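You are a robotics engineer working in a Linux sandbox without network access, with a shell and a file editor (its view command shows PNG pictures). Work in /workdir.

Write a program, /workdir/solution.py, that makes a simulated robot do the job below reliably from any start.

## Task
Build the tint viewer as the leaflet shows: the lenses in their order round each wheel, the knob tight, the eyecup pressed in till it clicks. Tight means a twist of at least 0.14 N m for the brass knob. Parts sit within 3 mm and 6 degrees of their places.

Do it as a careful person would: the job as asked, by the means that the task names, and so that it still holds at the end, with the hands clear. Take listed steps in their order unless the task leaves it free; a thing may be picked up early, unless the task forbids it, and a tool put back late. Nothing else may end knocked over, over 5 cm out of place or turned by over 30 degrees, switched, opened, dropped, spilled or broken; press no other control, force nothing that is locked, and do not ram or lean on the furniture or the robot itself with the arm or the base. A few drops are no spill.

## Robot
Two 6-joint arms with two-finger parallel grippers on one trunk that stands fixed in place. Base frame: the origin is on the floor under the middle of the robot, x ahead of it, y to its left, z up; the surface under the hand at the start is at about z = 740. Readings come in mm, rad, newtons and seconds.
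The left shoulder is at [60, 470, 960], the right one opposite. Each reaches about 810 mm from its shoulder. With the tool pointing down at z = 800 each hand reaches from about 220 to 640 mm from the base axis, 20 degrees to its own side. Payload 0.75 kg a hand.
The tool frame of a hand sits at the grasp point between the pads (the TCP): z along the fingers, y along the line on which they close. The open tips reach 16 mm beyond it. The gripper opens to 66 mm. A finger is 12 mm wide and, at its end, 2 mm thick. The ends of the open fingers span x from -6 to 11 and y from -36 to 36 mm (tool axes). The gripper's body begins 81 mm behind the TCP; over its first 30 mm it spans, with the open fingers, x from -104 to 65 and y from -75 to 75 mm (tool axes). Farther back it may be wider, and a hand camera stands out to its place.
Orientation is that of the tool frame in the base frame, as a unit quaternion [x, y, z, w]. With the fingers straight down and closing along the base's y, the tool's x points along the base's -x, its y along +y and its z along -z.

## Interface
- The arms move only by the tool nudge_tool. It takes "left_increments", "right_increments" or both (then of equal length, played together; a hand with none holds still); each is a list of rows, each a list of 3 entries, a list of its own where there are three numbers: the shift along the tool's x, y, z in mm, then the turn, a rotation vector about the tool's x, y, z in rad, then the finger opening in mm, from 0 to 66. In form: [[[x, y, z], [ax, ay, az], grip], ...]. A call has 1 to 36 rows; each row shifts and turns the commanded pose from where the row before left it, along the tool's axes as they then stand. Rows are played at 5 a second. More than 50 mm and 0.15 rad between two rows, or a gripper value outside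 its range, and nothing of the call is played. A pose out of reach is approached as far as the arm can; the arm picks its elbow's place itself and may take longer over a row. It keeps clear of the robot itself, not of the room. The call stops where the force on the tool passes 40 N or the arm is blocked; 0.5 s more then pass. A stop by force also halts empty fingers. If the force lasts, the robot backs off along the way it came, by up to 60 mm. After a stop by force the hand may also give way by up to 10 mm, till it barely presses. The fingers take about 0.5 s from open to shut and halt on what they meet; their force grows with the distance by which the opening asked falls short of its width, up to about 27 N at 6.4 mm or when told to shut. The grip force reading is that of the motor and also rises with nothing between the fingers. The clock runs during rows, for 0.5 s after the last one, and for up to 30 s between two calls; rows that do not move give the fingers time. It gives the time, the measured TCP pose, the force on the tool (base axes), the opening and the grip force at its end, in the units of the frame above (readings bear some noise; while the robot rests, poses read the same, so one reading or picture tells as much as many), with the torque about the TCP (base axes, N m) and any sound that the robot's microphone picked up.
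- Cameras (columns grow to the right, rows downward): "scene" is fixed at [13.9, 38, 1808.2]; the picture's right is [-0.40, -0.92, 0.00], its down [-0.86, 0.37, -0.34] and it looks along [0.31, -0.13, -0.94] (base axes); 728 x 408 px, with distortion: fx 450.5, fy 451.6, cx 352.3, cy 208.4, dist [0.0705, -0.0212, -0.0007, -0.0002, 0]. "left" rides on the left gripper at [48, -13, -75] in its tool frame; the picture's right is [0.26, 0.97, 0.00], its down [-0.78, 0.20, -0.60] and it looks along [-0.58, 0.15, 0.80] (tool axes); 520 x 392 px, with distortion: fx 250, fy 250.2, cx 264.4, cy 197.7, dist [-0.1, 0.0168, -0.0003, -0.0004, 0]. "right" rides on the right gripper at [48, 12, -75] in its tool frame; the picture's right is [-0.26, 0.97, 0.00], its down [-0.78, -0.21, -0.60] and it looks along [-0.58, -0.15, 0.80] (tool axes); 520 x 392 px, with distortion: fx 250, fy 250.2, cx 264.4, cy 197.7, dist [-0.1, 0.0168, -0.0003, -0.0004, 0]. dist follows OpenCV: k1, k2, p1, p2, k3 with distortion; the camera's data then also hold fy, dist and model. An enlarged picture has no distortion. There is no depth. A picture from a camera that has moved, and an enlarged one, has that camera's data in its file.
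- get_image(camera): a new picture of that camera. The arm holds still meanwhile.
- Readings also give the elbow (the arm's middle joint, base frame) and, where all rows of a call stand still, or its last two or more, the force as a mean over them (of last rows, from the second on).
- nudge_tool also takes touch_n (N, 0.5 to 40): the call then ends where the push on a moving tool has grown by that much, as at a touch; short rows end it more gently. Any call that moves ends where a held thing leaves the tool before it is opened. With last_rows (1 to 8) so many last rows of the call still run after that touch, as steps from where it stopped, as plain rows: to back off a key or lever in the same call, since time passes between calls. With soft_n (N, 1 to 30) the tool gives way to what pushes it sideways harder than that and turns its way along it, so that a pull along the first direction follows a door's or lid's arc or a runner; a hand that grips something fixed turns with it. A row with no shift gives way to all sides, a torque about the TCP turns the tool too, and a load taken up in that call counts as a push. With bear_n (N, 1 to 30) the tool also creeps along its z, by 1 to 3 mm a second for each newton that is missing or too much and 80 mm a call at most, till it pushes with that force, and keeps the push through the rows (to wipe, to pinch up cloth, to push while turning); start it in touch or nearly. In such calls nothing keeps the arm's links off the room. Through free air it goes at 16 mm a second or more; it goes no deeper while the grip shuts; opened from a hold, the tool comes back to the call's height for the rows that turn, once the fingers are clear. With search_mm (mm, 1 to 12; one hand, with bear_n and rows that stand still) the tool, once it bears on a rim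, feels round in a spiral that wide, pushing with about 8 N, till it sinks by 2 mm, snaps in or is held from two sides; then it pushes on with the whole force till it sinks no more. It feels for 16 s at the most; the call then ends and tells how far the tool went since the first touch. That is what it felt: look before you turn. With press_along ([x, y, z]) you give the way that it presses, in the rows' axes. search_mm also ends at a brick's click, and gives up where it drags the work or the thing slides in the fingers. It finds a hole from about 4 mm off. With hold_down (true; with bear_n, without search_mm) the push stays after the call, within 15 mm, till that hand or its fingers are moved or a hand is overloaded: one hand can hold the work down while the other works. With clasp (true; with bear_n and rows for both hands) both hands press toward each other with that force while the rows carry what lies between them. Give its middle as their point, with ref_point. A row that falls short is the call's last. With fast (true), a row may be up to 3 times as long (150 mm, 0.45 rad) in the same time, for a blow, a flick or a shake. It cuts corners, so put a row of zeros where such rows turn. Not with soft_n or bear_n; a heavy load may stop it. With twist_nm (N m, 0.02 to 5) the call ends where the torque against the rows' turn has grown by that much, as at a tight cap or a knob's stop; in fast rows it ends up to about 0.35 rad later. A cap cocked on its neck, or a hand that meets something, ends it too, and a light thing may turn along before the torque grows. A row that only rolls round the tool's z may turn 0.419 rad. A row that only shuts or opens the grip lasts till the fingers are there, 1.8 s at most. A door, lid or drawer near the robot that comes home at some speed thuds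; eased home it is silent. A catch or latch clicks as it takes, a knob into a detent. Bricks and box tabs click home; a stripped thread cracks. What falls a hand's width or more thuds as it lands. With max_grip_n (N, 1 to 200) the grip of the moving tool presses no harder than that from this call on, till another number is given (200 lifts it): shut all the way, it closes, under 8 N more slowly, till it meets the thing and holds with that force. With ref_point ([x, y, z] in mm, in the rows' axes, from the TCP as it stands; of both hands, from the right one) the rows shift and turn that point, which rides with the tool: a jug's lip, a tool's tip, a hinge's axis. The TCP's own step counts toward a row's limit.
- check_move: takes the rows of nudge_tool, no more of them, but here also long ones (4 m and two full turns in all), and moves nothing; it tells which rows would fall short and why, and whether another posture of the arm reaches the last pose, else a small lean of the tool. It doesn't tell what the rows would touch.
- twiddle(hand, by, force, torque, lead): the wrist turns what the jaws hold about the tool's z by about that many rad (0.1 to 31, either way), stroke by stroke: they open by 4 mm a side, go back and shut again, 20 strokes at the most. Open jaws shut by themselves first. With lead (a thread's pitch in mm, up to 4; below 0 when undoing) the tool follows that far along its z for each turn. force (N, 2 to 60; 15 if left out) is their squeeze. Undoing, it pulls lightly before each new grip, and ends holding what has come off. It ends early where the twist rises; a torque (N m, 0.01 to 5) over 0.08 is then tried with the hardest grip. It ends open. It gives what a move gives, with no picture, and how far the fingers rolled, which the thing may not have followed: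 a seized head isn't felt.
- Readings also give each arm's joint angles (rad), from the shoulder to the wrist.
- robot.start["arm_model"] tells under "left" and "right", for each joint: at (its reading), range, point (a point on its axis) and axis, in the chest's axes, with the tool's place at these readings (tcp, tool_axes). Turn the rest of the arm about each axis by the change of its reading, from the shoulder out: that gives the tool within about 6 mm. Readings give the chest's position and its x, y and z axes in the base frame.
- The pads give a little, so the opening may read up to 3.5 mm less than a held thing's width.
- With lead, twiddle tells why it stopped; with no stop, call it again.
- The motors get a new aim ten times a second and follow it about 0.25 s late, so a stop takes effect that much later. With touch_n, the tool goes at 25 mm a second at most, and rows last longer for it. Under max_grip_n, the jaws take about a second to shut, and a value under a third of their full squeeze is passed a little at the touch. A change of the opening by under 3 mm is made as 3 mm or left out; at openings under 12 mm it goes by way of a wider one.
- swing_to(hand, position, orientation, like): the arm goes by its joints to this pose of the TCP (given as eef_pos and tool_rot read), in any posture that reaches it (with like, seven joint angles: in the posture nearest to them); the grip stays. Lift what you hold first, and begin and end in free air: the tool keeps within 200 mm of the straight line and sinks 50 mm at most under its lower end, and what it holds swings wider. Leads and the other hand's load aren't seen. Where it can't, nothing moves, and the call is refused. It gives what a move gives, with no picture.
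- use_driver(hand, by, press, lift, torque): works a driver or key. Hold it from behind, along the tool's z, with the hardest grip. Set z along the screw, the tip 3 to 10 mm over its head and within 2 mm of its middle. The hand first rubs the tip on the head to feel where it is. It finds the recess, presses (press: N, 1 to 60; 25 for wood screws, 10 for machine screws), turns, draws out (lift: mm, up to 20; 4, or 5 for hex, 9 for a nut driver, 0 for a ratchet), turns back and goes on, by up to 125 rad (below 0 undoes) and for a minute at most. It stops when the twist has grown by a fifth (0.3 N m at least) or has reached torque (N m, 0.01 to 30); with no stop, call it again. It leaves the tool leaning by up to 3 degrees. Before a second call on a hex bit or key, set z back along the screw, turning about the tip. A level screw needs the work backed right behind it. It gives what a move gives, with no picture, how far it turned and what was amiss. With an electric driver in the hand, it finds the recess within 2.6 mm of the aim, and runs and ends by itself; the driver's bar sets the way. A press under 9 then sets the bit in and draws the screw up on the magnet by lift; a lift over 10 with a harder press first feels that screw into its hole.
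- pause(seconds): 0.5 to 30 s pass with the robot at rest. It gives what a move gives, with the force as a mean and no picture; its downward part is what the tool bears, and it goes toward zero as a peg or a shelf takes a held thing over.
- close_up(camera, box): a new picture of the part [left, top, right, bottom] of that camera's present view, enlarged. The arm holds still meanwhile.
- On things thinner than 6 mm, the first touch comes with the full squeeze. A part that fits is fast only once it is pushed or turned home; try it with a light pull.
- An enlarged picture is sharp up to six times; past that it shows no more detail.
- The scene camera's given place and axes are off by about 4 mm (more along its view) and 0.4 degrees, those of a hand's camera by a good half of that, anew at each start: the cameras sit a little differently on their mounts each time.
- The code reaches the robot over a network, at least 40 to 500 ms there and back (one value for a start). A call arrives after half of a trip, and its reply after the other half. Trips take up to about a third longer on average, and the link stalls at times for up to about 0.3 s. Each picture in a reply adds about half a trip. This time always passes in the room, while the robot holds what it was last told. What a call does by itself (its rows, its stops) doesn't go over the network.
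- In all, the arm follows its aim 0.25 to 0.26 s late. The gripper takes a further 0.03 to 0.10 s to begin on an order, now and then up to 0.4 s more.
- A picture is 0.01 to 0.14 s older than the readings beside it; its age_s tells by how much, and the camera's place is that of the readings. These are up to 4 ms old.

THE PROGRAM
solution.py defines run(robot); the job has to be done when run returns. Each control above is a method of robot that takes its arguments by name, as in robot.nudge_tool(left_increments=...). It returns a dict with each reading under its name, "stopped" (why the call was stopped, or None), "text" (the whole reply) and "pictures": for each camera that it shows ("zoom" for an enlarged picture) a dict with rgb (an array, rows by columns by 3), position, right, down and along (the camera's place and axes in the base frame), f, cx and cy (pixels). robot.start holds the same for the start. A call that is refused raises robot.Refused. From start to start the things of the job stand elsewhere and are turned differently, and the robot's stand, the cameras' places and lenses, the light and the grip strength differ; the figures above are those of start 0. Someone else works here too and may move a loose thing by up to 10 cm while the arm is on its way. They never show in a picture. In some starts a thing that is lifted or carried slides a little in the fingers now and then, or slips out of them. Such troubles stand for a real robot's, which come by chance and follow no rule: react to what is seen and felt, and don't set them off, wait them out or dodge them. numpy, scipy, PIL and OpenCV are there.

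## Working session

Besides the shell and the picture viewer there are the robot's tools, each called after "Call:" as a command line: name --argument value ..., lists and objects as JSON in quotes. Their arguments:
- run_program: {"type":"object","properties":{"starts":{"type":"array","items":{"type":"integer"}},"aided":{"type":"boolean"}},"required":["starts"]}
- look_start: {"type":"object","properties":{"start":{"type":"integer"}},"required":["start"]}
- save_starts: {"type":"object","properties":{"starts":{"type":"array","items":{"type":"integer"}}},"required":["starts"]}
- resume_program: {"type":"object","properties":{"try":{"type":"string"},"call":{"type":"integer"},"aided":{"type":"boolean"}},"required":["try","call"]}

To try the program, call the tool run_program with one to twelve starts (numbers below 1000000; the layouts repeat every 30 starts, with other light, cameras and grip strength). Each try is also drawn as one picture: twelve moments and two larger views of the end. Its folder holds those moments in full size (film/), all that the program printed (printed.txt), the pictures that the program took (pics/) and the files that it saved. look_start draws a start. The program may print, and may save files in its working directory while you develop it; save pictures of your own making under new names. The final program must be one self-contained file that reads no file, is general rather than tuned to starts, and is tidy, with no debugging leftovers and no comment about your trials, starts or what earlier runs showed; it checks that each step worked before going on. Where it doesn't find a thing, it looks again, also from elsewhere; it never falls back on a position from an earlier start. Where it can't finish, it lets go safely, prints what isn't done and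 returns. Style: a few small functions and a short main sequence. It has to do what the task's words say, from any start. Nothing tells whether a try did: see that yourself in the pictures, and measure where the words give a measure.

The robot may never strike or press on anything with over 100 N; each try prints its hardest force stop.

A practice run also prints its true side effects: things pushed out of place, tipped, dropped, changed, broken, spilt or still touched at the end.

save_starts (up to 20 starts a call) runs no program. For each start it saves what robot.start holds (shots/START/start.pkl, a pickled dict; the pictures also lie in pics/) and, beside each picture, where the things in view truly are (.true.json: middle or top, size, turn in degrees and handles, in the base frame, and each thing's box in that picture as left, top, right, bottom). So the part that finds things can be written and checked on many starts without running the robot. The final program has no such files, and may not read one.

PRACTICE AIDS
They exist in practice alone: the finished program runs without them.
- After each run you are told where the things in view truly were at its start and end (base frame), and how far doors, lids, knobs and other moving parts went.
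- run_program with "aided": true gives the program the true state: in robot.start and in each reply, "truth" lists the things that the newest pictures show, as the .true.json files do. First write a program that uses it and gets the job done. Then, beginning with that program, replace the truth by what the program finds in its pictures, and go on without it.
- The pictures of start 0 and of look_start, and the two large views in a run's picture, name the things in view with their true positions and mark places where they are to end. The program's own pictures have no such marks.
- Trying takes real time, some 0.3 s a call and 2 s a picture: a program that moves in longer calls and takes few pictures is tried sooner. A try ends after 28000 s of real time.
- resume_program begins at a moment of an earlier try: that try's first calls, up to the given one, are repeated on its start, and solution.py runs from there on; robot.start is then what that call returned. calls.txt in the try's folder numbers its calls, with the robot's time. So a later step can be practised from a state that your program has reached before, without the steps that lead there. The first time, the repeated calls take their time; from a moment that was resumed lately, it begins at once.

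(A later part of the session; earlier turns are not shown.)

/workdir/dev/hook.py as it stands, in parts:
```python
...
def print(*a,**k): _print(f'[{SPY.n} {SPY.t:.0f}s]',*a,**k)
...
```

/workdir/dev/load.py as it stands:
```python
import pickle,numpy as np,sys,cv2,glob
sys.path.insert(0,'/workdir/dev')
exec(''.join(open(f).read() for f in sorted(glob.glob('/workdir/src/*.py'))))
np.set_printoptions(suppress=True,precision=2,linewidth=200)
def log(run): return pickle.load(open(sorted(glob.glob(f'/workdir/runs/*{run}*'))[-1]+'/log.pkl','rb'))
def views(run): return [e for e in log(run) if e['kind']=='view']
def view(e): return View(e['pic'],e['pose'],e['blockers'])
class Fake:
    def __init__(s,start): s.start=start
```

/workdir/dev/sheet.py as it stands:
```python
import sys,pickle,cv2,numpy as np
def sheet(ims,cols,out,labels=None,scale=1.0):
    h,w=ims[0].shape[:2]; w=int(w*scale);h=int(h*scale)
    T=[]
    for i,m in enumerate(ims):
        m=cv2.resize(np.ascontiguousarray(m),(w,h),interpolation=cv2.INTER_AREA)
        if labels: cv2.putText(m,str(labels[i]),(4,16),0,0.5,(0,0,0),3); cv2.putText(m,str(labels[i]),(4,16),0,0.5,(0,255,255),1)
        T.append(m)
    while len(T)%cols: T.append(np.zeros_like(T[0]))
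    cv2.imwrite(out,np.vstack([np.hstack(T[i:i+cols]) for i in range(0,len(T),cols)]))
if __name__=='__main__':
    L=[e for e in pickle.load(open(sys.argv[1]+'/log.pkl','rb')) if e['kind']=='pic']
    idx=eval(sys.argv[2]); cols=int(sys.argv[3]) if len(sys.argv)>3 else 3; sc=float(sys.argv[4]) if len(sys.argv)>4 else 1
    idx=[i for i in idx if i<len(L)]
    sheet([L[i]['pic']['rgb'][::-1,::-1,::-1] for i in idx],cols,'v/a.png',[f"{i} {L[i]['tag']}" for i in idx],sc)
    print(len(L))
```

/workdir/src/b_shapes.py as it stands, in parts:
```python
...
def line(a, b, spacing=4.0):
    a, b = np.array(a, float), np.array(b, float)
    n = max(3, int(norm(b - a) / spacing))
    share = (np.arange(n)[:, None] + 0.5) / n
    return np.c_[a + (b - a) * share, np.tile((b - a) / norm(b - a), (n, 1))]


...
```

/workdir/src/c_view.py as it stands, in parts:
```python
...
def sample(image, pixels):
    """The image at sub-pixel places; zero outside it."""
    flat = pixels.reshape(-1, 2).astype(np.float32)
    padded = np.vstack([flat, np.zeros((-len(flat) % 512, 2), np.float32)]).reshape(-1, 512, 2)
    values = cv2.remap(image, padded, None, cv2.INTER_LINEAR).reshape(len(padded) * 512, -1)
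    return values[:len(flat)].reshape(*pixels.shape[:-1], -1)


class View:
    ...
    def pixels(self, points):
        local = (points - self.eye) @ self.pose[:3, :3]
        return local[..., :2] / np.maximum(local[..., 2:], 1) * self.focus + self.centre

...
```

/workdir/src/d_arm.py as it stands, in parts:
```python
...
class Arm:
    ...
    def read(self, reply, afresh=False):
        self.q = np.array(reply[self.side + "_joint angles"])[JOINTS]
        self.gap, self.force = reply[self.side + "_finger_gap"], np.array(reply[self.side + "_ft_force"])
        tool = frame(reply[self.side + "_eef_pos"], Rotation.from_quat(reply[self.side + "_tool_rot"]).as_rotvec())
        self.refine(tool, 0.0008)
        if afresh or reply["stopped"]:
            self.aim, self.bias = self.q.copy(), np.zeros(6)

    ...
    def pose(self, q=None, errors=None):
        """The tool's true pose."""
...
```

```bash
cd /workdir && grep -vE "trims|glided" runs/014_start3/printed.txt | head -48 | cut -c1-110; python3 dev/show.py 014_start3 "[0,1,2,3,4,10]" 3
```

```text
[143 185s] pick sees 0.66 [ 408.93 -374.75  745.94] 0.1
[148 192s] at err [-0.4  0.5 -0.8] F [-0.9  0.   0.5] gap 58.1 lag [  0.  11. -13. -30.   4.  19.]
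[149 192s]   again 0.65 [ 0.5   0.48 -0.36]
[150 193s] shut err [-0.2  0.  -1. ] F [-1.3 -0.8  3.9] gap 38.3 lag [ -1.  11. -12. -22.   4.  12.]
[153 196s]   in hand 0.72 [-0.41 -0.47  0.5 ] [ 0.13 -0.27  0.01] gap 38.3
[155 200s] wheel 0.7877697841726619 [-0.88 -0.34 10.19 -0.   -0.    1.71]
[156 200s]   in hand 0.71 [ 0.24  0.21 -0.4 ] [ 0.79 -0.19  0.07] gap 38.3
[156 200s] offset (3, 0)
[163 208s] entry err [ 0.9 -0.4  1.1] F [ 1.1  2.2 -0.6] gap 38.3 lag [-0. -8.  1. -1.  1. -7.]
[164 209s]  z3 err [-0.6  0.7  1.7] F [-0.8 -0.7  4.2] gap 38.3 lag [-5. 11.  3.  3. -5. -7.]
[165 210s]  z-1 err [-1.1  0.1  2.8] F [-3.3 -2.6  6.7] gap 38.3 lag [ -5.  14.   2.   2. -13.  -6.]
[166 212s]  z-4 err [-1.1  0.3  5.2] F [-5.4 -7.  12.9] gap 38.3 lag [ -6.  19.   5.   1. -20.  -6.]
[166 212s]    truth [([389.0, -79.0, 773.0], [762.0, 783.0], 10, -63.0)]
[169 214s]   in hand 0.56 [0.9  0.2  0.77] [ 2.24 -3.2   0.01] gap 38.3
[169 214s] offset (0, 3)
[171 217s] entry err [ 0.2  0.3 -0.2] F [-1.  -2.3 -0.3] gap 38.3 lag [-2. -9. -0. -4. -8. -2.]
[172 218s]  z3 err [ 0.7  0.2 -0. ] F [-1.9 -2.4  0.5] gap 38.3 lag [ -2.  11. -12.  -2.   4.  -3.]
[173 220s]  z-1 err [ 0.7 -0.1 -0. ] F [-3.  -4.3  2.1] gap 38.3 lag [-1.  7. -2. -2. -9. -7.]
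[174 221s]  z-4 err [1.  0.3 2.8] F [-0.4 -1.3  3.2] gap 38.3 lag [  0.   7.   8.  -2. -14.  -8.]
[174 221s]    truth [([387.0, -79.0, 770.0], [760.0, 779.0], 6, -63.0)]
[177 223s]   in hand 0.67 [ 0.44  0.06 -0.1 ] [ 3.82 -4.27 -0.03] gap 38.3
[177 223s] offset (-2, 0)
[181 229s] entry err [-0.   0.1 -0.1] F [ 1.6  2.8 -0.5] gap 38.3 lag [-1. -8.  1. -4. -4. -2.]
[182 230s]  z3 err [0.6 1.1 0.9] F [-1.1 -0.7  1. ] gap 38.3 lag [ -3.  12. -10.   1.   2.  -3.]
[183 231s]  z-1 err [0.9 1.3 3. ] F [-2.3 -1.6  4.4] gap 38.3 lag [-4. 15. -4.  0.  0. -1.]
[184 232s]  z-4 err [1.4 2.1 2.7] F [-0.7 -0.8  4.4] gap 38.3 lag [-2. 13.  7. -4. -3. -0.]
[184 232s]    truth [([388.0, -80.0, 770.0], [763.0, 777.0], 1, -63.0)]
[187 235s]   in hand 0.65 [ 0.17 -0.26  0.01] [-0.2 -0.1 -0. ] gap 38.3
[187 235s] offset (0, -2)
[190 239s] entry err [-0.3 -0.1  2.4] F [-1.2 -2.6  0.9] gap 38.3 lag [ -1.  -6.   5.  -3. -14.  -1.]
[191 240s]  z3 err [ 0.   0.  -1.9] F [-1.  -1.9  2. ] gap 38.3 lag [-2. 10. -1. -1.  0. -5.]
[192 242s]  z-1 err [ 0.4  0.5 -0. ] F [-3.2 -3.7  2.6] gap 38.3 lag [-2.  9. -3. -1. -3. -5.]
[193 243s]  z-4 err [0.5 0.7 2.7] F [-0.1  0.  12.8] gap 38.3 lag [-2. 14.  7. -1. -9. -6.]
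[193 243s]    truth [([389.0, -82.0, 770.0], [763.0, 777.0], 0, -63.0)]
[196 246s]   in hand 0.66 [ 0.18 -0.16 -0.05] [ 0.06 -0.13 -0.  ] gap 38.3
[196 246s] offset (1.5, 0)
[199 250s] entry err [ 0.3 -0.1  0. ] F [-0.9 -0.5 -0.1] gap 38.3 lag [-1. -8.  0. -2. -5. -3.]
[200 251s]  z3 err [ 0.3 -0.6 -0.4] F [-2.4 -3.3  2.3] gap 38.3 lag [ 2.  9. -3. -2. -5. -2.]
[201 252s]  z-1 err [ 0.  -0.2  0. ] F [-3.  -3.8  4.3] gap 38.3 lag [ 1.  8.  1.  0. -8. -3.]
[202 253s]  z-4 err [ 0.  -0.2  2.8] F [-1.3 -0.6 13.4] gap 38.3 lag [  0.  13.   6.   0. -13.  -5.]
[202 253s]    truth [([389.0, -81.0, 770.0], [763.0, 777.0], 0, -63.0)]
[205 256s]   in hand 0.67 [ 0.16 -0.25  0.14] [-0.1  -0.02  0.  ] gap 38.3
[205 256s] offset (0, 0)
[210 262s] entry err [0.3 0.6 0.1] F [ 1.4  0.2 -0.3] gap 38.3 lag [ 1. -8. -2. -5.  1. -3.]
[211 264s]  z3 err [ 0.3 -0.3 -2.3] F [0.6 0.3 1.4] gap 38.3 lag [ 2.  4.  2. -4. -0.  1.]
[212 265s]  z-1 err [ 0.3 -0.3  1.4] F [-1.2  0.3  2.5] gap 38.3 lag [ 2.  8. -1. -1. -7. -0.]
[213 266s]  z-4 err [0.6 0.1 2.8] F [-0.5 -1.8  5.2] gap 38.3 lag [ 2. 12.  1. -2. -8. -2.]
[213 266s]    truth [([388.0, -81.0, 770.0], [763.0, 777.0], 0, -63.0)]
14
```

View /workdir/v/a.png

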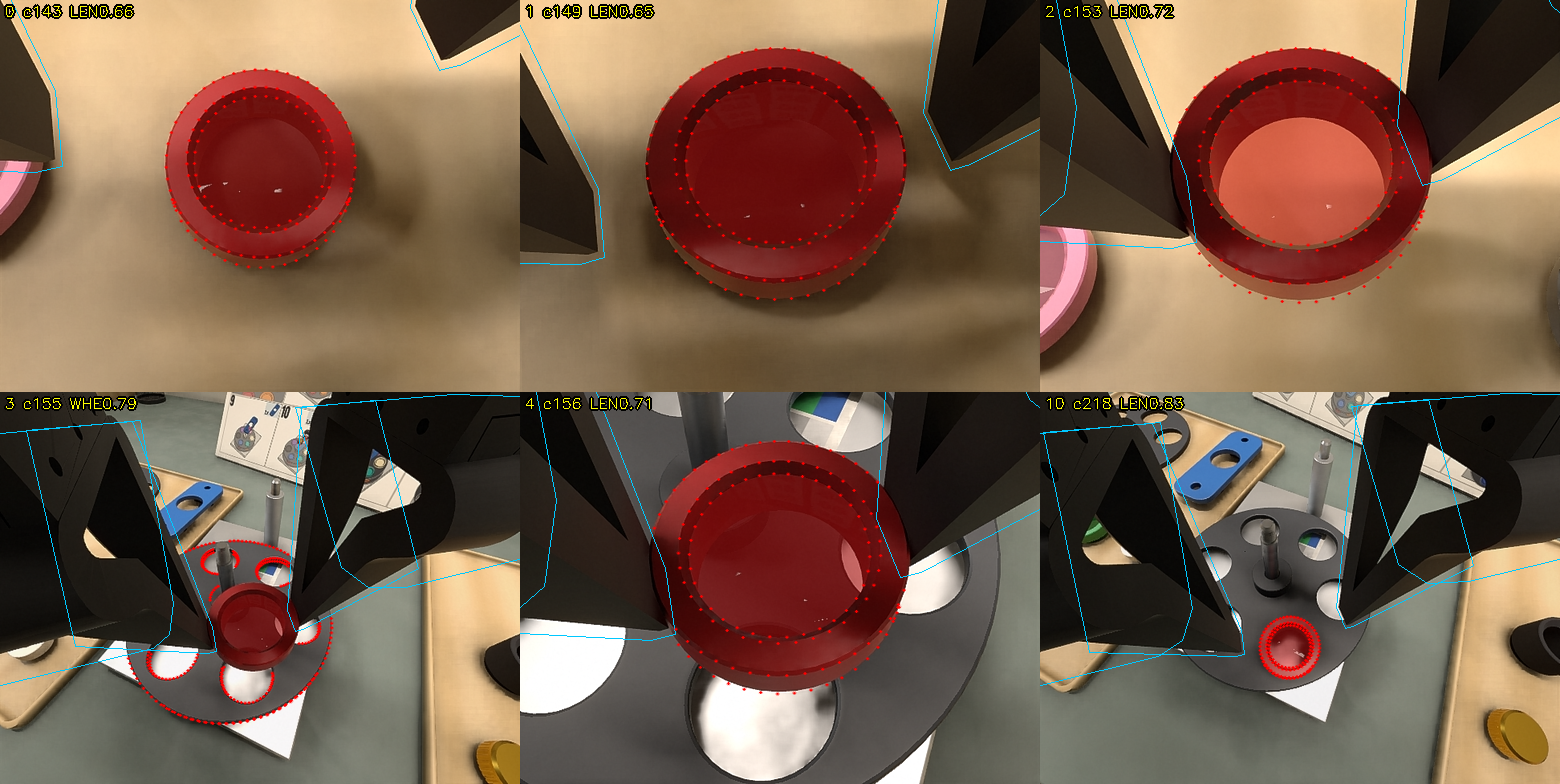

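```bash
cd /workdir
cat > /tmp/t.py <<'E'
exec(open('dev/load.py').read())
V=views('012_start3');V=[V[i] for i in range(len(V)) if i==0 or V[i]['n']!=V[i-1]['n']]
v=view(V[1]);ims=[]
def top(v,z,x0,x1,y0,y1,s=1.6):
    X,Y=np.meshgrid(np.arange(x1,x0,-1/s),np.arange(y1,y0,-1/s),indexing='ij');im=sample(v.rgb,v.pixels(np.dstack([X,Y,z+0*X])))[...,::-1].copy()
    for x in range(x0//50*50+50,x1,50):cv2.line(im,(0,int((x1-x)*s)),(12,int((x1-x)*s)),(0,0,255));cv2.putText(im,str(x),(14,int((x1-x)*s)+4),0,.4,(0,0,255))
    for y in range(y0//50*50+50,y1,50):cv2.line(im,(int((y1-y)*s),0),(int((y1-y)*s),12),(0,0,255));cv2.putText(im,str(y),(int((y1-y)*s)-10,24),0,.4,(0,0,255))
    return im
print([e['n'] for e in V])
ims=[top(view(V[i]),751,250,680,10,370) for i in(2,3)]+[top(view(V[i]),751,250,680,-530,-170) for i in(10,)]
cv2.imwrite('v/a.png',np.hstack(ims))
E
python3 /tmp/t.py
```

```text
[4, 6, 8, 10, 12, 14, 16, 18, 20, 23, 25, 27, 29, 31, 33, 35, 37, 40, 46, 48, 62]
```

```bash
cd /workdir && ls && cat src/a_geo.py src/b_shapes.py
```

```text
dev
pics
runs
shots
solution.py
src
start0
v
"""Builds the tint viewer with two soft arms, guided by the hand cameras. Lengths in mm, angles in rad."""
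import functools
import itertools

import cv2
import numpy as np
from scipy.optimize import least_squares, linear_sum_assignment
from scipy.spatial import ConvexHull
from scipy.spatial.transform import Rotation

inv, norm = np.linalg.inv, np.linalg.norm


# ---------------------------------------------------------------- frames

def frame(shift=(0, 0, 0), turn=(0, 0, 0)):
    """A 4 x 4 pose from a shift and a rotation vector."""
    T = np.eye(4)
    T[:3, :3] = cv2.Rodrigues(np.array(turn, float))[0]
    T[:3, 3] = shift
    return T


def upright(x, y, z, yaw=0.0):
    return frame((x, y, z), (0, 0, yaw))


def moved(T, points):
    return np.asarray(points, float) @ T[:3, :3].T + T[:3, 3]


def stepped(T, step):
    """T shifted, and turned about its own origin, by six numbers in the outer axes."""
    out = frame(T[:3, 3] + step[:3], step[3:])
    out[:3, :3] = out[:3, :3] @ T[:3, :3]
    return out


def difference(A, B):
    """The step that takes pose B to pose A."""
    turn = Rotation.from_matrix(A[..., :3, :3] @ B[..., :3, :3].swapaxes(-1, -2)).as_rotvec()
    return np.concatenate([A[..., :3, 3] - B[..., :3, 3], turn], -1)


def heading(T):
    return np.arctan2(T[1, 0], T[0, 0])


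def tilt(T):
    return np.arccos(np.clip(T[2, 2], -1, 1))


def wrapped(angle, period=2 * np.pi):
    return (angle + period / 2) % period - period / 2


def polar(radius, angle):
    return np.array([radius * np.cos(angle), radius * np.sin(angle)])


# ---------------------------------------------------------------- shapes

def arc(x, y, z, r, start=0.0, end=2 * np.pi):
    """Points and tangents along a level arc."""
    n = int(np.clip(r * 2.5, 20, 120) * (end - start) / (2 * np.pi)) + 1
    a = start + (np.arange(n) + 0.5) * (end - start) / n
    return np.c_[x + r * np.cos(a), y + r * np.sin(a), z + 0 * a, -np.sin(a), np.cos(a), 0 * a]


def line(a, b, spacing=4.0):
    a, b = np.array(a, float), np.array(b, float)
    n = max(3, int(norm(b - a) / spacing))
    share = (np.arange(n)[:, None] + 0.5) / n
    return np.c_[a + (b - a) * share, np.tile((b - a) / norm(b - a), (n, 1))]


def outline(x0, x1, half, z, corner=0.0):
    """The edges of a level rectangle with rounded corners."""
    parts = [line((x0 + corner, s * half, z), (x1 - corner, s * half, z)) for s in (-1, 1)]
    parts += [line((x, corner - half, z), (x, half - corner, z)) for x in (x0, x1)]
    centres = [(x1 - corner, half - corner), (x0 + corner, half - corner),
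               (x0 + corner, corner - half), (x1 - corner, corner - half)]
    parts += [arc(*c, z, corner, k * np.pi / 2, (k + 1) * np.pi / 2) for k, c in enumerate(centres) if corner]
    return np.vstack(parts)


class Shape:
    """A part as fixed edges plus upright drums (x, y, r, z0, z1, holes) that have side edges and hide things."""

    def __init__(self, edges, drums, width=0.0, hold=0.0, sides=True):
        self.fixed, self.drums, self.sides = np.vstack(edges), drums, sides
        self.width, self.hold = width, hold       # where it is gripped: how wide it is there, and how high that is
        self.skin = np.vstack([self.fixed] + [arc(x, y, z, r)[::2] for x, y, r, z0, z1, _ in drums
                                              for z in np.linspace(z0, z1, 2 + int(z1 - z0) // 8)])[:, :3]

    def edges(self, eye):
        parts = [self.fixed]
        for x, y, r, z0, z1, _ in self.drums if self.sides else ():
            away = eye[:2] - (x, y)
            if norm(away) > 1.3 * r and z1 - z0 > 6:
                for s in (-1, 1):
                    p = (x, y) + polar(r, np.arctan2(away[1], away[0]) + s * np.arccos(r / norm(away)))
                    parts.append(line((*p, z0 + 1), (*p, z1 - 1), 2.5))
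        return np.vstack(parts)

    def hides(self, points, eye, margin=-0.35):
        """Which of the points, in the part's frame, lie behind it as seen from the eye."""
        hidden = np.zeros(len(points), bool)
        ray = eye - points
        rise = np.where(abs(ray[:, 2]) < 1e-6, 1e-6, ray[:, 2])
        for x, y, r, z0, z1, holes in self.drums:
            span = np.sort([(z0 - margin - points[:, 2]) / rise, (z1 + margin - points[:, 2]) / rise], 0).clip(0, 1)
            a, b = (points[:, :2] + ray[:, :2] * s[:, None] for s in span)
            share = (((x, y) - a) * (b - a)).sum(1) / (((b - a) ** 2).sum(1) + 1e-9)
            hit = (span[1] > span[0]) & (norm(a + (b - a) * share.clip(0, 1)[:, None] - (x, y), axis=1) < r + margin)
            for hx, hy, hr in holes:
                hit &= np.maximum(norm(a - (hx, hy), axis=1), norm(b - (hx, hy), axis=1)) > hr - margin
            hidden |= hit
        return hidden


SEATS = [polar(54, k * np.pi / 3) for k in range(6)]
POST = 97.0
BASE = Shape([outline(-75, 115, 75, 0), outline(36.5, 72.3, 17.8, 0), arc(0, 0, 0, 5), arc(POST, 0, 0, 8),
              arc(0, 0, 80, 3.1), arc(POST, 0, 60.3, 8), arc(POST, 0, 73, 3)],
             [(0, 0, 5, 0, 68, []), (0, 0, 3.7, 68, 80, []), (POST, 0, 8, 0, 60.4, []), (POST, 0, 4, 60.4, 73, [])])
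WHEEL = Shape([arc(0, 0, 4.7, 80), arc(0, 0, 0.2, 79.9), arc(0, 0, 17.8, 14.9), arc(0, 0, 17.7, 5.3)]
              + [arc(*c, z, r) for c in SEATS for z, r in ((4.6, 17.25), (0.4, 17.3))],
              [(0, 0, 80, 0, 5, [(*c, 17.2) for c in SEATS]), (0, 0, 15, 5, 18, [])], 30, 8)
LENS = Shape([arc(0, 0, 13.8, 19.75), arc(0, 0, 14, 15.45), arc(0, 0, 12.3, 14), arc(0, 0, 5.5, 20)],
             [(0, 0, 20, 5.2, 14, [(0, 0, 15.3)]), (0, 0, 16.6, 0.8, 5.2, [])], 40, 7)
SPACER = Shape([arc(0, 0, 7.75, 12.85), arc(0, 0, 7.05, 5.3), arc(0, 0, 0.3, 13)], [(0, 0, 13, 0, 8, [(0, 0, 6)])], 26, 1.5)
KNOB = Shape([arc(0, 0, 12, 13.5), arc(0, 0, 10.5, 15), arc(0, 0, 0, 14.7)], [(0, 0, 15, 0, 10.6, [])], 30, 3)
EYECUP = Shape([arc(0, 0, 30.7, 20.6), arc(0, 0, 31, 18.4), arc(0, 0, 5.3, 21)],
               [(0, 0, 21, 5.2, 31, []), (0, 0, 17, 0.8, 5.2, [])], 42, 14)
BRIDGE_HOLES = [(0, 0, 5.1), (54, 0, 17.2), (POST, 0, 4.3)]
BRIDGE = Shape([outline(-15.3, 110.9, 22.9, 7.8, 14.3)] + [arc(x, y, 7.7, r) for x, y, r in BRIDGE_HOLES],
               [(x, 0, 23, 0, 8, BRIDGE_HOLES) for x in np.linspace(6, 90, 8)], 46, 2, sides=False)

TIP = np.array([3.2, 0.0, 16.0])       # the middle of the fingers' ends in the tool frame


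def finger_edges(gap):
    ends = [((8.1, 0, 16), (-1.7, 0, 16)), ((-2.4, 0.2, 14), (-14.5, 3.46, -20)), ((8.5, 2.85, 14), (12.4, 11.04, -5))]
    return Shape([line(*((np.array(pair) + (0, gap / 2, 0)) * (1, s, 1)), 1.2) for pair in ends for s in (-1, 1)], [])


def finger_bodies(gap):
    """The corners of convex bodies that enclose the fingers."""
    blade = [(9, -0.7, 17), (-2.5, -0.7, 17), (9, 3, 17), (19, 24, -30), (19, 3, -30), (-30, 5, -55), (-30, 30, -55)]
    root = [(x, y, z) for x, z in ((14, -31), (24, -35), (30, -43), (31, -55), (-30, -55), (20, -64)) for y in (3, 60)]
    return [(np.array(body) + (0, gap / 2, 0)) * (1, s, 1) for body in (blade, root) for s in (-1, 1)]


def box(xs, ys, zs):
    return np.array(list(itertools.product(xs, ys, zs)), float)


@functools.lru_cache
def gripper_faces(gap):
    bodies = finger_bodies(gap) + [box((-104, 65), (-75, 75), (-81, -200)), box((34, 62), (-27, 27), (-66, -81))]
    return [ConvexHull(body).equations for body in bodies]


def clearance(tool, gap, points):
    """About how far the gripper stays from the nearest of the points."""
    local = moved(inv(tool), points)
    return min((local @ faces[:, :3].T + faces[:, 3]).max(1).min(initial=99) for faces in gripper_faces(gap))
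```

```bash
cd /workdir && cat src/c_view.py src/d_arm.py
```

```text
# ---------------------------------------------------------------- pictures

FREE = np.array([30, 30, 30, 0.3, 0.3, 0.3])        # how far a fit may stray from its guess: shifts, then turns
LEVEL = np.array([30, 30, 1.5, 0.006, 0.006, 0.3])


def camera_pose(picture):
    T = frame(picture["position"])
    T[:3, :3] = Rotation.from_matrix(np.c_[picture["right"], picture["down"], picture["along"]]).as_matrix()
    return T


def sample(image, pixels):
    """The image at sub-pixel places; zero outside it."""
    flat = pixels.reshape(-1, 2).astype(np.float32)
    padded = np.vstack([flat, np.zeros((-len(flat) % 512, 2), np.float32)]).reshape(-1, 512, 2)
    values = cv2.remap(image, padded, None, cv2.INTER_LINEAR).reshape(len(padded) * 512, -1)
    return values[:len(flat)].reshape(*pixels.shape[:-1], -1)


class View:
    """An undistorted picture, the true pose of its camera, and a mask of what the fingers leave clear."""

    def __init__(self, picture, pose, blockers=()):
        self.picture, self.rgb, self.pose, self.eye = picture, picture["rgb"], pose, pose[:3, 3]
        self.focus, self.centre = picture["f"], np.array([picture["cx"], picture["cy"]])
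        self.image = cv2.GaussianBlur(16 * np.sqrt(self.rgb.astype(np.float32) + 4), (0, 0), 0.7)
        self.clear = np.pad(np.ones(np.subtract(self.rgb.shape[:2], 6), np.float32), 3)
        for corners in blockers:
            cv2.fillConvexPoly(self.clear, cv2.convexHull(self.pixels(corners).clip(-9999, 9999).astype(np.int32)), 0)

    def pixels(self, points):
        local = (points - self.eye) @ self.pose[:3, :3]
        return local[..., :2] / np.maximum(local[..., 2:], 1) * self.focus + self.centre

    def scale(self, point):
        """Pixels per mm at a point."""
        return self.focus / max((point - self.eye) @ self.pose[:3, 2], 50)

    def shows(self, points):
        return sample(self.clear, self.pixels(points))[..., 0] > 0.9

    def edges(self, shape, T, others=()):
        """Points and tangents of the edges that neither the part itself nor other (shape, pose) pairs hide."""
        eye = moved(inv(T), self.eye)
        edges = shape.edges(eye)
        edges = edges[~shape.hides(edges[:, :3], eye)]
        points, tangents = moved(T, edges[:, :3]), edges[:, 3:] @ T[:3, :3].T
        keep = np.ones(len(points), bool)
        for other, pose in others:
            keep &= ~other.hides(moved(inv(pose), points), moved(inv(pose), self.eye), 1.0)
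        return points[keep], tangents[keep]

    def normals(self, points, tangents):
        pixels = self.pixels(points)
        along = self.pixels(points + 0.1 * tangents) - pixels
        return pixels, along[..., ::-1] * (-1, 1) / (norm(along, axis=-1, keepdims=True) + 1e-9)

    def offsets(self, pixels, normals, reach):
        """How far along its normal each pixel is from a strong edge nearby, and whether there is one."""
        steps = np.arange(-reach - 1, reach + 1.01, 0.5)
        across = pixels[:, None] + normals[:, None] * steps[:, None]
        profile = sum(sample(self.image, across + s * normals[:, None, ::-1] * (-1, 1)) for s in (-1.5, 0, 1.5)) / 3
        slope = norm(profile[:, 2:] - profile[:, :-2], axis=2)
        before, here, after, steps = slope[:, :-2], slope[:, 1:-1], slope[:, 2:], steps[2:-2]
        merit = np.sqrt(here) * np.exp(-0.5 * (steps / reach) ** 2) * ((here >= before) & (here >= after))
        best = (np.arange(len(pixels)), merit.argmax(1))
        a, b, c = before[best], here[best], after[best]
        fine = np.clip(0.5 * (a - c) / np.minimum(a - 2 * b + c, -1e-6), -1, 1)
        return steps[best[1]] + 0.5 * fine, (merit[best] > 0) & (b > 2.0)

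    def fit(self, shape, guess, slack=LEVEL, others=(), reach=(6, 4, 3, 2, 2)):
        """The pose that lays the part's edges on the picture's, and the share of its visible edges that agree."""
        T, agreed = guess, 0.0
        for r in reach:
            points, tangents = self.edges(shape, T, others)
            shown = self.shows(points)
            if shown.sum() < 20:
                return guess, 0.0
            points, tangents = points[shown], tangents[shown]
            pixels, normals = self.normals(points, tangents)
            offsets, found = self.offsets(pixels, normals, r)
            rates = np.array([((self.pixels(moved(stepped(T, 1e-4 * s) @ inv(T), points)) - pixels) * normals).sum(1)
                              for s in np.eye(6)]).T / 1e-4
            prior, step = np.diag(1.5 / slack ** 2), np.zeros(6)
            for k in range(6):
                weight = found / (1 + ((offsets - rates @ step) / max(0.4, r / (2 + k))) ** 2)
                step = np.linalg.solve(rates.T @ (rates * weight[:, None]) + prior,
                                       rates.T @ (weight * offsets) + prior @ difference(guess, T))
            T = stepped(T, step)
            close = abs(offsets - rates @ step) < max(0.5, 0.15 * self.scale(T[:3, 3]))
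            agreed = (found & close).sum() / max(len(points), 0.3 * len(shown))
        return T, agreed

    def directions(self, blur):
        """Per pixel the doubled angle of the edge there, as a vector whose length saturates with contrast."""
        smooth = cv2.GaussianBlur(self.image, (0, 0), 0.6 * blur)
        gx, gy = (cv2.Sobel(smooth, -1, *order) * blur / 8 for order in ((1, 0), (0, 1)))
        xx, yy, xy = ((a * b).sum(2) for a, b in ((gx, gx), (gy, gy), (gx, gy)))
        return np.dstack([xx - yy, 2 * xy]) * (self.clear / (xx + yy + 25))[..., None]

    def search(self, shape, guess, radius, yaws=(0.0,), others=(), spacing=None, count=3):
        """The best poses, best first, of a part that is shifted level from the guess by up to the radius."""
        spacing = spacing or max(radius / 25, 1.5 / self.scale(guess[:3, 3]))
        field = self.directions(max(1.0, 0.7 * spacing * self.scale(guess[:3, 3])))
        steps = np.arange(-np.ceil(radius / spacing), np.ceil(radius / spacing) + 1) * spacing
        shifts, peaks = np.stack(np.meshgrid(steps, steps, 0.0), -1).reshape(len(steps), -1, 3), []
        for yaw in yaws:
            T = stepped(guess, np.r_[0, 0, 0, 0, 0, yaw])
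            points, tangents = self.edges(shape, T, others)
            if len(points):
                every = slice(None, None, len(points) // 90 + 1)
                pixels, n = self.normals(points[every] + shifts[:, :, None], tangents[every])
                seen = sample(field, pixels)
                score = (seen[..., 0] * (n[..., 0] ** 2 - n[..., 1] ** 2) + seen[..., 1] * 2 * n.prod(-1)).mean(-1)
                top = score >= cv2.dilate(score, np.ones((5, 5)))
                peaks += [(s, frame(shift) @ T) for s, shift in zip(score[top], shifts[top]) if s > 0.05]
        return [T for _, T in sorted(peaks, key=lambda peak: -peak[0])[:count]]

    def locate(self, shape, guess, radius, yaws=(0.0,), slack=LEVEL, others=()):
        fits = [self.fit(shape, T, slack, others) for T in self.search(shape, guess, radius, yaws, others)]
        return max(fits, key=lambda fit: fit[1], default=(guess, 0.0))


# ---------------------------------------------------------------- arms

JOINTS = [0, 1, 3, 4, 5, 6]            # the readings hold a seventh joint that never moves
DOWN = frame(turn=(0, np.pi, 0))
# Expected size of an arm's errors: joint zeros, sag under weight, the shoulder's mount, the gripper's mount.
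ERRORS = np.r_[0.03, 0.015, 0.02, 0.08, 0.03, 0.08, 1e-6, 0.01, 0.015, 0.05, 0.04, 1e-6,
               4, 4, 4, 0.007, 0.007, 0.007, 0.5, 0.5, 2, 0.004, 0.004, 0.004]


class Unfinished(Exception):
    """A step could not be done."""


def hand_pose(tip, facing, lean=0.0):
    """The tool with its fingers' ends at a point, its camera looking along `facing`, leaning that way too."""
    return upright(*tip, facing) @ frame(turn=(0, -lean, 0)) @ DOWN @ frame(-TIP)


class Arm:
    """One arm: its calibrated kinematics, moves that make up for friction, its gripper and its camera."""

    def __init__(self, robot, side):
        self.robot, self.side = robot, side
        model = robot.start["arm_model"][side]
        chest = np.array(robot.start["chest position"])
        self.rest, self.limits = np.array(model["at"])[JOINTS], np.array(model["range"])[JOINTS]
        self.points, axes = np.array(model["point"])[JOINTS] + chest, np.array(model["axis"])[JOINTS]
        self.axes, self.shoulder = axes / norm(axes, axis=1, keepdims=True), self.points[1]
        self.twists = np.zeros((6, 4, 4))
        self.twists[:, :3, :3] = np.cross(np.eye(3), self.axes[:, None])
        self.twists[:, :3, 3] = np.cross(self.points, self.axes)
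        self.home = frame(model["tcp"] + chest)
        self.home[:3, :3] = Rotation.from_matrix(np.transpose(model["tool_axes"])).as_matrix()
        picture = robot.start["pictures"][side]
        self.optics, self.given_camera = dict(picture, rgb=None, size=picture["rgb"].shape[1::-1]), inv(self.home) @ camera_pose(picture)
        self.camera = self.given_camera
        self.errors, self.opening, self.held = np.zeros(len(ERRORS)), 66.0, None
        self.read(robot.start, afresh=True)

    def read(self, reply, afresh=False):
        self.q = np.array(reply[self.side + "_joint angles"])[JOINTS]
        self.gap, self.force = reply[self.side + "_finger_gap"], np.array(reply[self.side + "_ft_force"])
        tool = frame(reply[self.side + "_eef_pos"], Rotation.from_quat(reply[self.side + "_tool_rot"]).as_rotvec())
        self.refine(tool, 0.0008)
        if afresh or reply["stopped"]:
            self.aim, self.bias = self.q.copy(), np.zeros(6)

    def refine(self, tool, rough):
        """Sharpens the joint readings by the finer reading of the tool's pose, whose turn is good to `rough`."""
        weight = 1 / np.array([0.06, 0.06, 0.06, rough, rough, rough])
        rates = np.vstack([self.rates(self.nominal, self.q) * weight[:, None], np.eye(6) / 0.0007])
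        self.q = self.q + np.linalg.lstsq(rates, np.r_[difference(tool, self.nominal(self.q)) * weight, np.zeros(6)], None)[0]

    @staticmethod
    def rates(pose_of, q):
        """How the tool shifts and turns with each joint."""
        poses = pose_of(q + 1e-5 * np.eye(7, 6, -1))
        return difference(poses[1:], poses[0]).T / 1e-5

    def links(self, q):
        angle = (q - self.rest)[..., None, None]
        turns = np.eye(4) + np.sin(angle) * self.twists + (1 - np.cos(angle)) * (self.twists @ self.twists)
        return np.stack(list(itertools.accumulate(np.moveaxis(turns, -3, 0), np.matmul)), -3)

    def nominal(self, q):
        """The tool's pose as the robot reckons it."""
        return self.links(q)[..., 5, :, :] @ self.home

    def pose(self, q=None, errors=None):
        """The tool's true pose."""
        q, e = self.q if q is None else q, self.errors if errors is None else errors
        links = self.links(q)
        weight = (links[..., 5, :, :] @ self.home @ (0, 0, -130, 1))[..., None, :3]
        axes, points = ((links[..., :3, :3] @ v[..., None])[..., 0] for v in (self.axes, self.points))
        lever = np.cross(axes, weight - points - links[..., :3, 3])[..., 2] / 500
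        mount = frame(self.shoulder + e[12:15], e[15:18]) @ frame(-self.shoulder)
        return mount @ self.nominal(q + e[:6] + e[6:12] * lever) @ frame(e[18:21], e[21:])

    def bearing(self, point):
        return np.arctan2(*(point[:2] - self.shoulder[:2])[::-1])

    def stretch(self, T):
        """How far the wrist is from the shoulder; the arm is straight at 606."""
        return norm(moved(T, (0, 0, -200)) - self.shoulder)

    def joints(self, T):
        """The readings at which the tool truly has this pose, or None."""
        waist = -self.bearing(moved(T, (0, 0, -200)))
        q = np.array([waist, 0.2, 1.3, 0, 1.4, wrapped(np.arctan2(-T[0, 1], T[1, 1]) + waist)])
        for _ in range(25):
            step = np.linalg.solve(self.rates(self.pose, q), difference(T, self.pose(q)))
            q = q + step * min(1, 0.4 / (abs(step).max() + 1e-12))
            q[2] = max(q[2], 0.25)
            if abs(step).max() < 1e-5:
                return q if np.all((q > self.limits[:, 0] + 0.04) & (q < self.limits[:, 1] - 0.04)) else None
        return None

    def need(self, T):
        q = self.joints(T)
        if q is None:
            raise Unfinished(f"the {self.side} arm cannot reach {T[:3, 3].round()}")
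        return q

    def rows(self, aim, pace):
        """Rows that take the command to these joint angles, at about so many mm a row, and end gently."""
        path = self.nominal(np.linspace(self.aim, aim, 9))
        steps = difference(path[1:], path[:-1])
        n = max(2, int(np.ceil(8 * np.maximum(norm(steps[:, :3], axis=1), 300 * norm(steps[:, 3:], axis=1)).max() / pace)))
        path = self.nominal(self.aim + np.r_[np.arange(n), n - 0.3, n][:, None] / n * (aim - self.aim))
        self.aim = aim
        return [[s[:3].tolist(), s[3:].tolist(), self.opening] for s in difference(inv(path[:-1]) @ path[1:], np.eye(4))]

    def still(self, count=1):
        return [[[0, 0, 0], [0, 0, 0], self.opening]] * count

    def play(self, rows, **options):
        """Plays the rows; true unless the robot stopped them."""
        for k in range(0, len(rows), 36):
            reply = self.robot.nudge_tool(**{self.side + "_increments": rows[k:k + 36]}, **options)
            self.read(reply)
            if reply["stopped"]:
                return False
        return True

    def lag(self, q, way):
        """How far the aim must lead each joint: its friction when it moves this way, and its sag."""
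        out = norm((self.nominal(q) @ (0, 0, -200, 1))[:2] - self.shoulder[:2])
        friction = np.array([2.3, 2 + 0.026 * out, 5, 2.3, 2.3, 2]) * 1e-3
        return friction * way + self.bias + (0, -5e-5 * (out - 330), 0, 0, 0, 0)

    def go(self, *poses, pace=40, learn=0.5):
        """One call through these poses. What the joints then lack goes into the next aims, by the share `learn`."""
        rows, q = [], self.q
        for goal in map(self.need, poses):
            rows += self.rows(goal + self.lag(goal, np.clip((goal - q) / 0.003, -1, 1)), pace)
            q = goal
        done = self.play(rows)
        if done:
            self.bias += learn * np.clip(q - self.q, -0.02, 0.02)
        return done

    def trim(self, T, within=0.5, tries=4):
        """Brings the fingers over T's place with the two light wrist joints, while friction holds the others."""
        for _ in range(tries):
            miss = difference(T, self.pose())[:2]
            if norm(miss) < within:
                break
            step = np.zeros(6)
            step[3:5] = np.linalg.solve(self.rates(self.pose, self.q)[:2, 3:5], miss.clip(-4, 4))
            goal = self.q + step
            self.play(self.rows(goal + self.lag(goal, np.clip(step / 0.002, -1, 1)), 10))
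            self.bias[3:5] += 0.5 * (goal - self.q)[3:5]

    def glide(self, T, stride=18.0):
        """A straight move in short calls, each of which corrects the one before."""
        start = self.pose()
        way = difference(T, start)
        n = int(np.ceil(max(norm(way[:3]), 100 * norm(way[3:])) / stride))
        return all(self.go(stepped(start, way * k / n), pace=10) for k in range(1, n + 1))

    def grip(self, opening, **options):
        self.opening = float(opening)
        self.play(self.still(3), **options)

    def look(self, point=None, radius=None):
        """A picture of all that the hand camera sees, or of so many mm around a point."""
        tool, box = self.pose(), np.array([0, 0, *self.optics["size"]], float)
        if point is not None:
            local = moved(inv(tool @ self.camera), point)
            flat, f = local[:2] / local[2], self.optics["f"]
            middle = flat * f * (1 + self.optics["dist"][0] * min(flat @ flat, 1)) + (self.optics["cx"], self.optics["cy"])
            half = np.minimum(max(radius * f / local[2], 33) * np.array([4 / 3, 1]), box[2:] / 2)
            middle = middle.clip(half, box[2:] - half)
            box = np.r_[middle - half, middle + half]
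        picture = self.robot.close_up(camera=self.side, box=box.round(1).tolist())["pictures"]["zoom"]
        self.refine(camera_pose(picture) @ inv(self.given_camera), 0.0001)
        tool = self.pose()
        return View(picture, tool @ self.camera, [moved(tool, body) for body in finger_bodies(self.gap)])

    def vantage(self, point, distance, facing, lean=0.0):
        """The tool's pose from which the point shows between the fingers' ends, so far from the camera."""
        T, eye = hand_pose(point, facing, lean), self.camera[:3, 3]
        return T @ frame((eye - TIP) * (distance / norm(eye - TIP) - 1))
```

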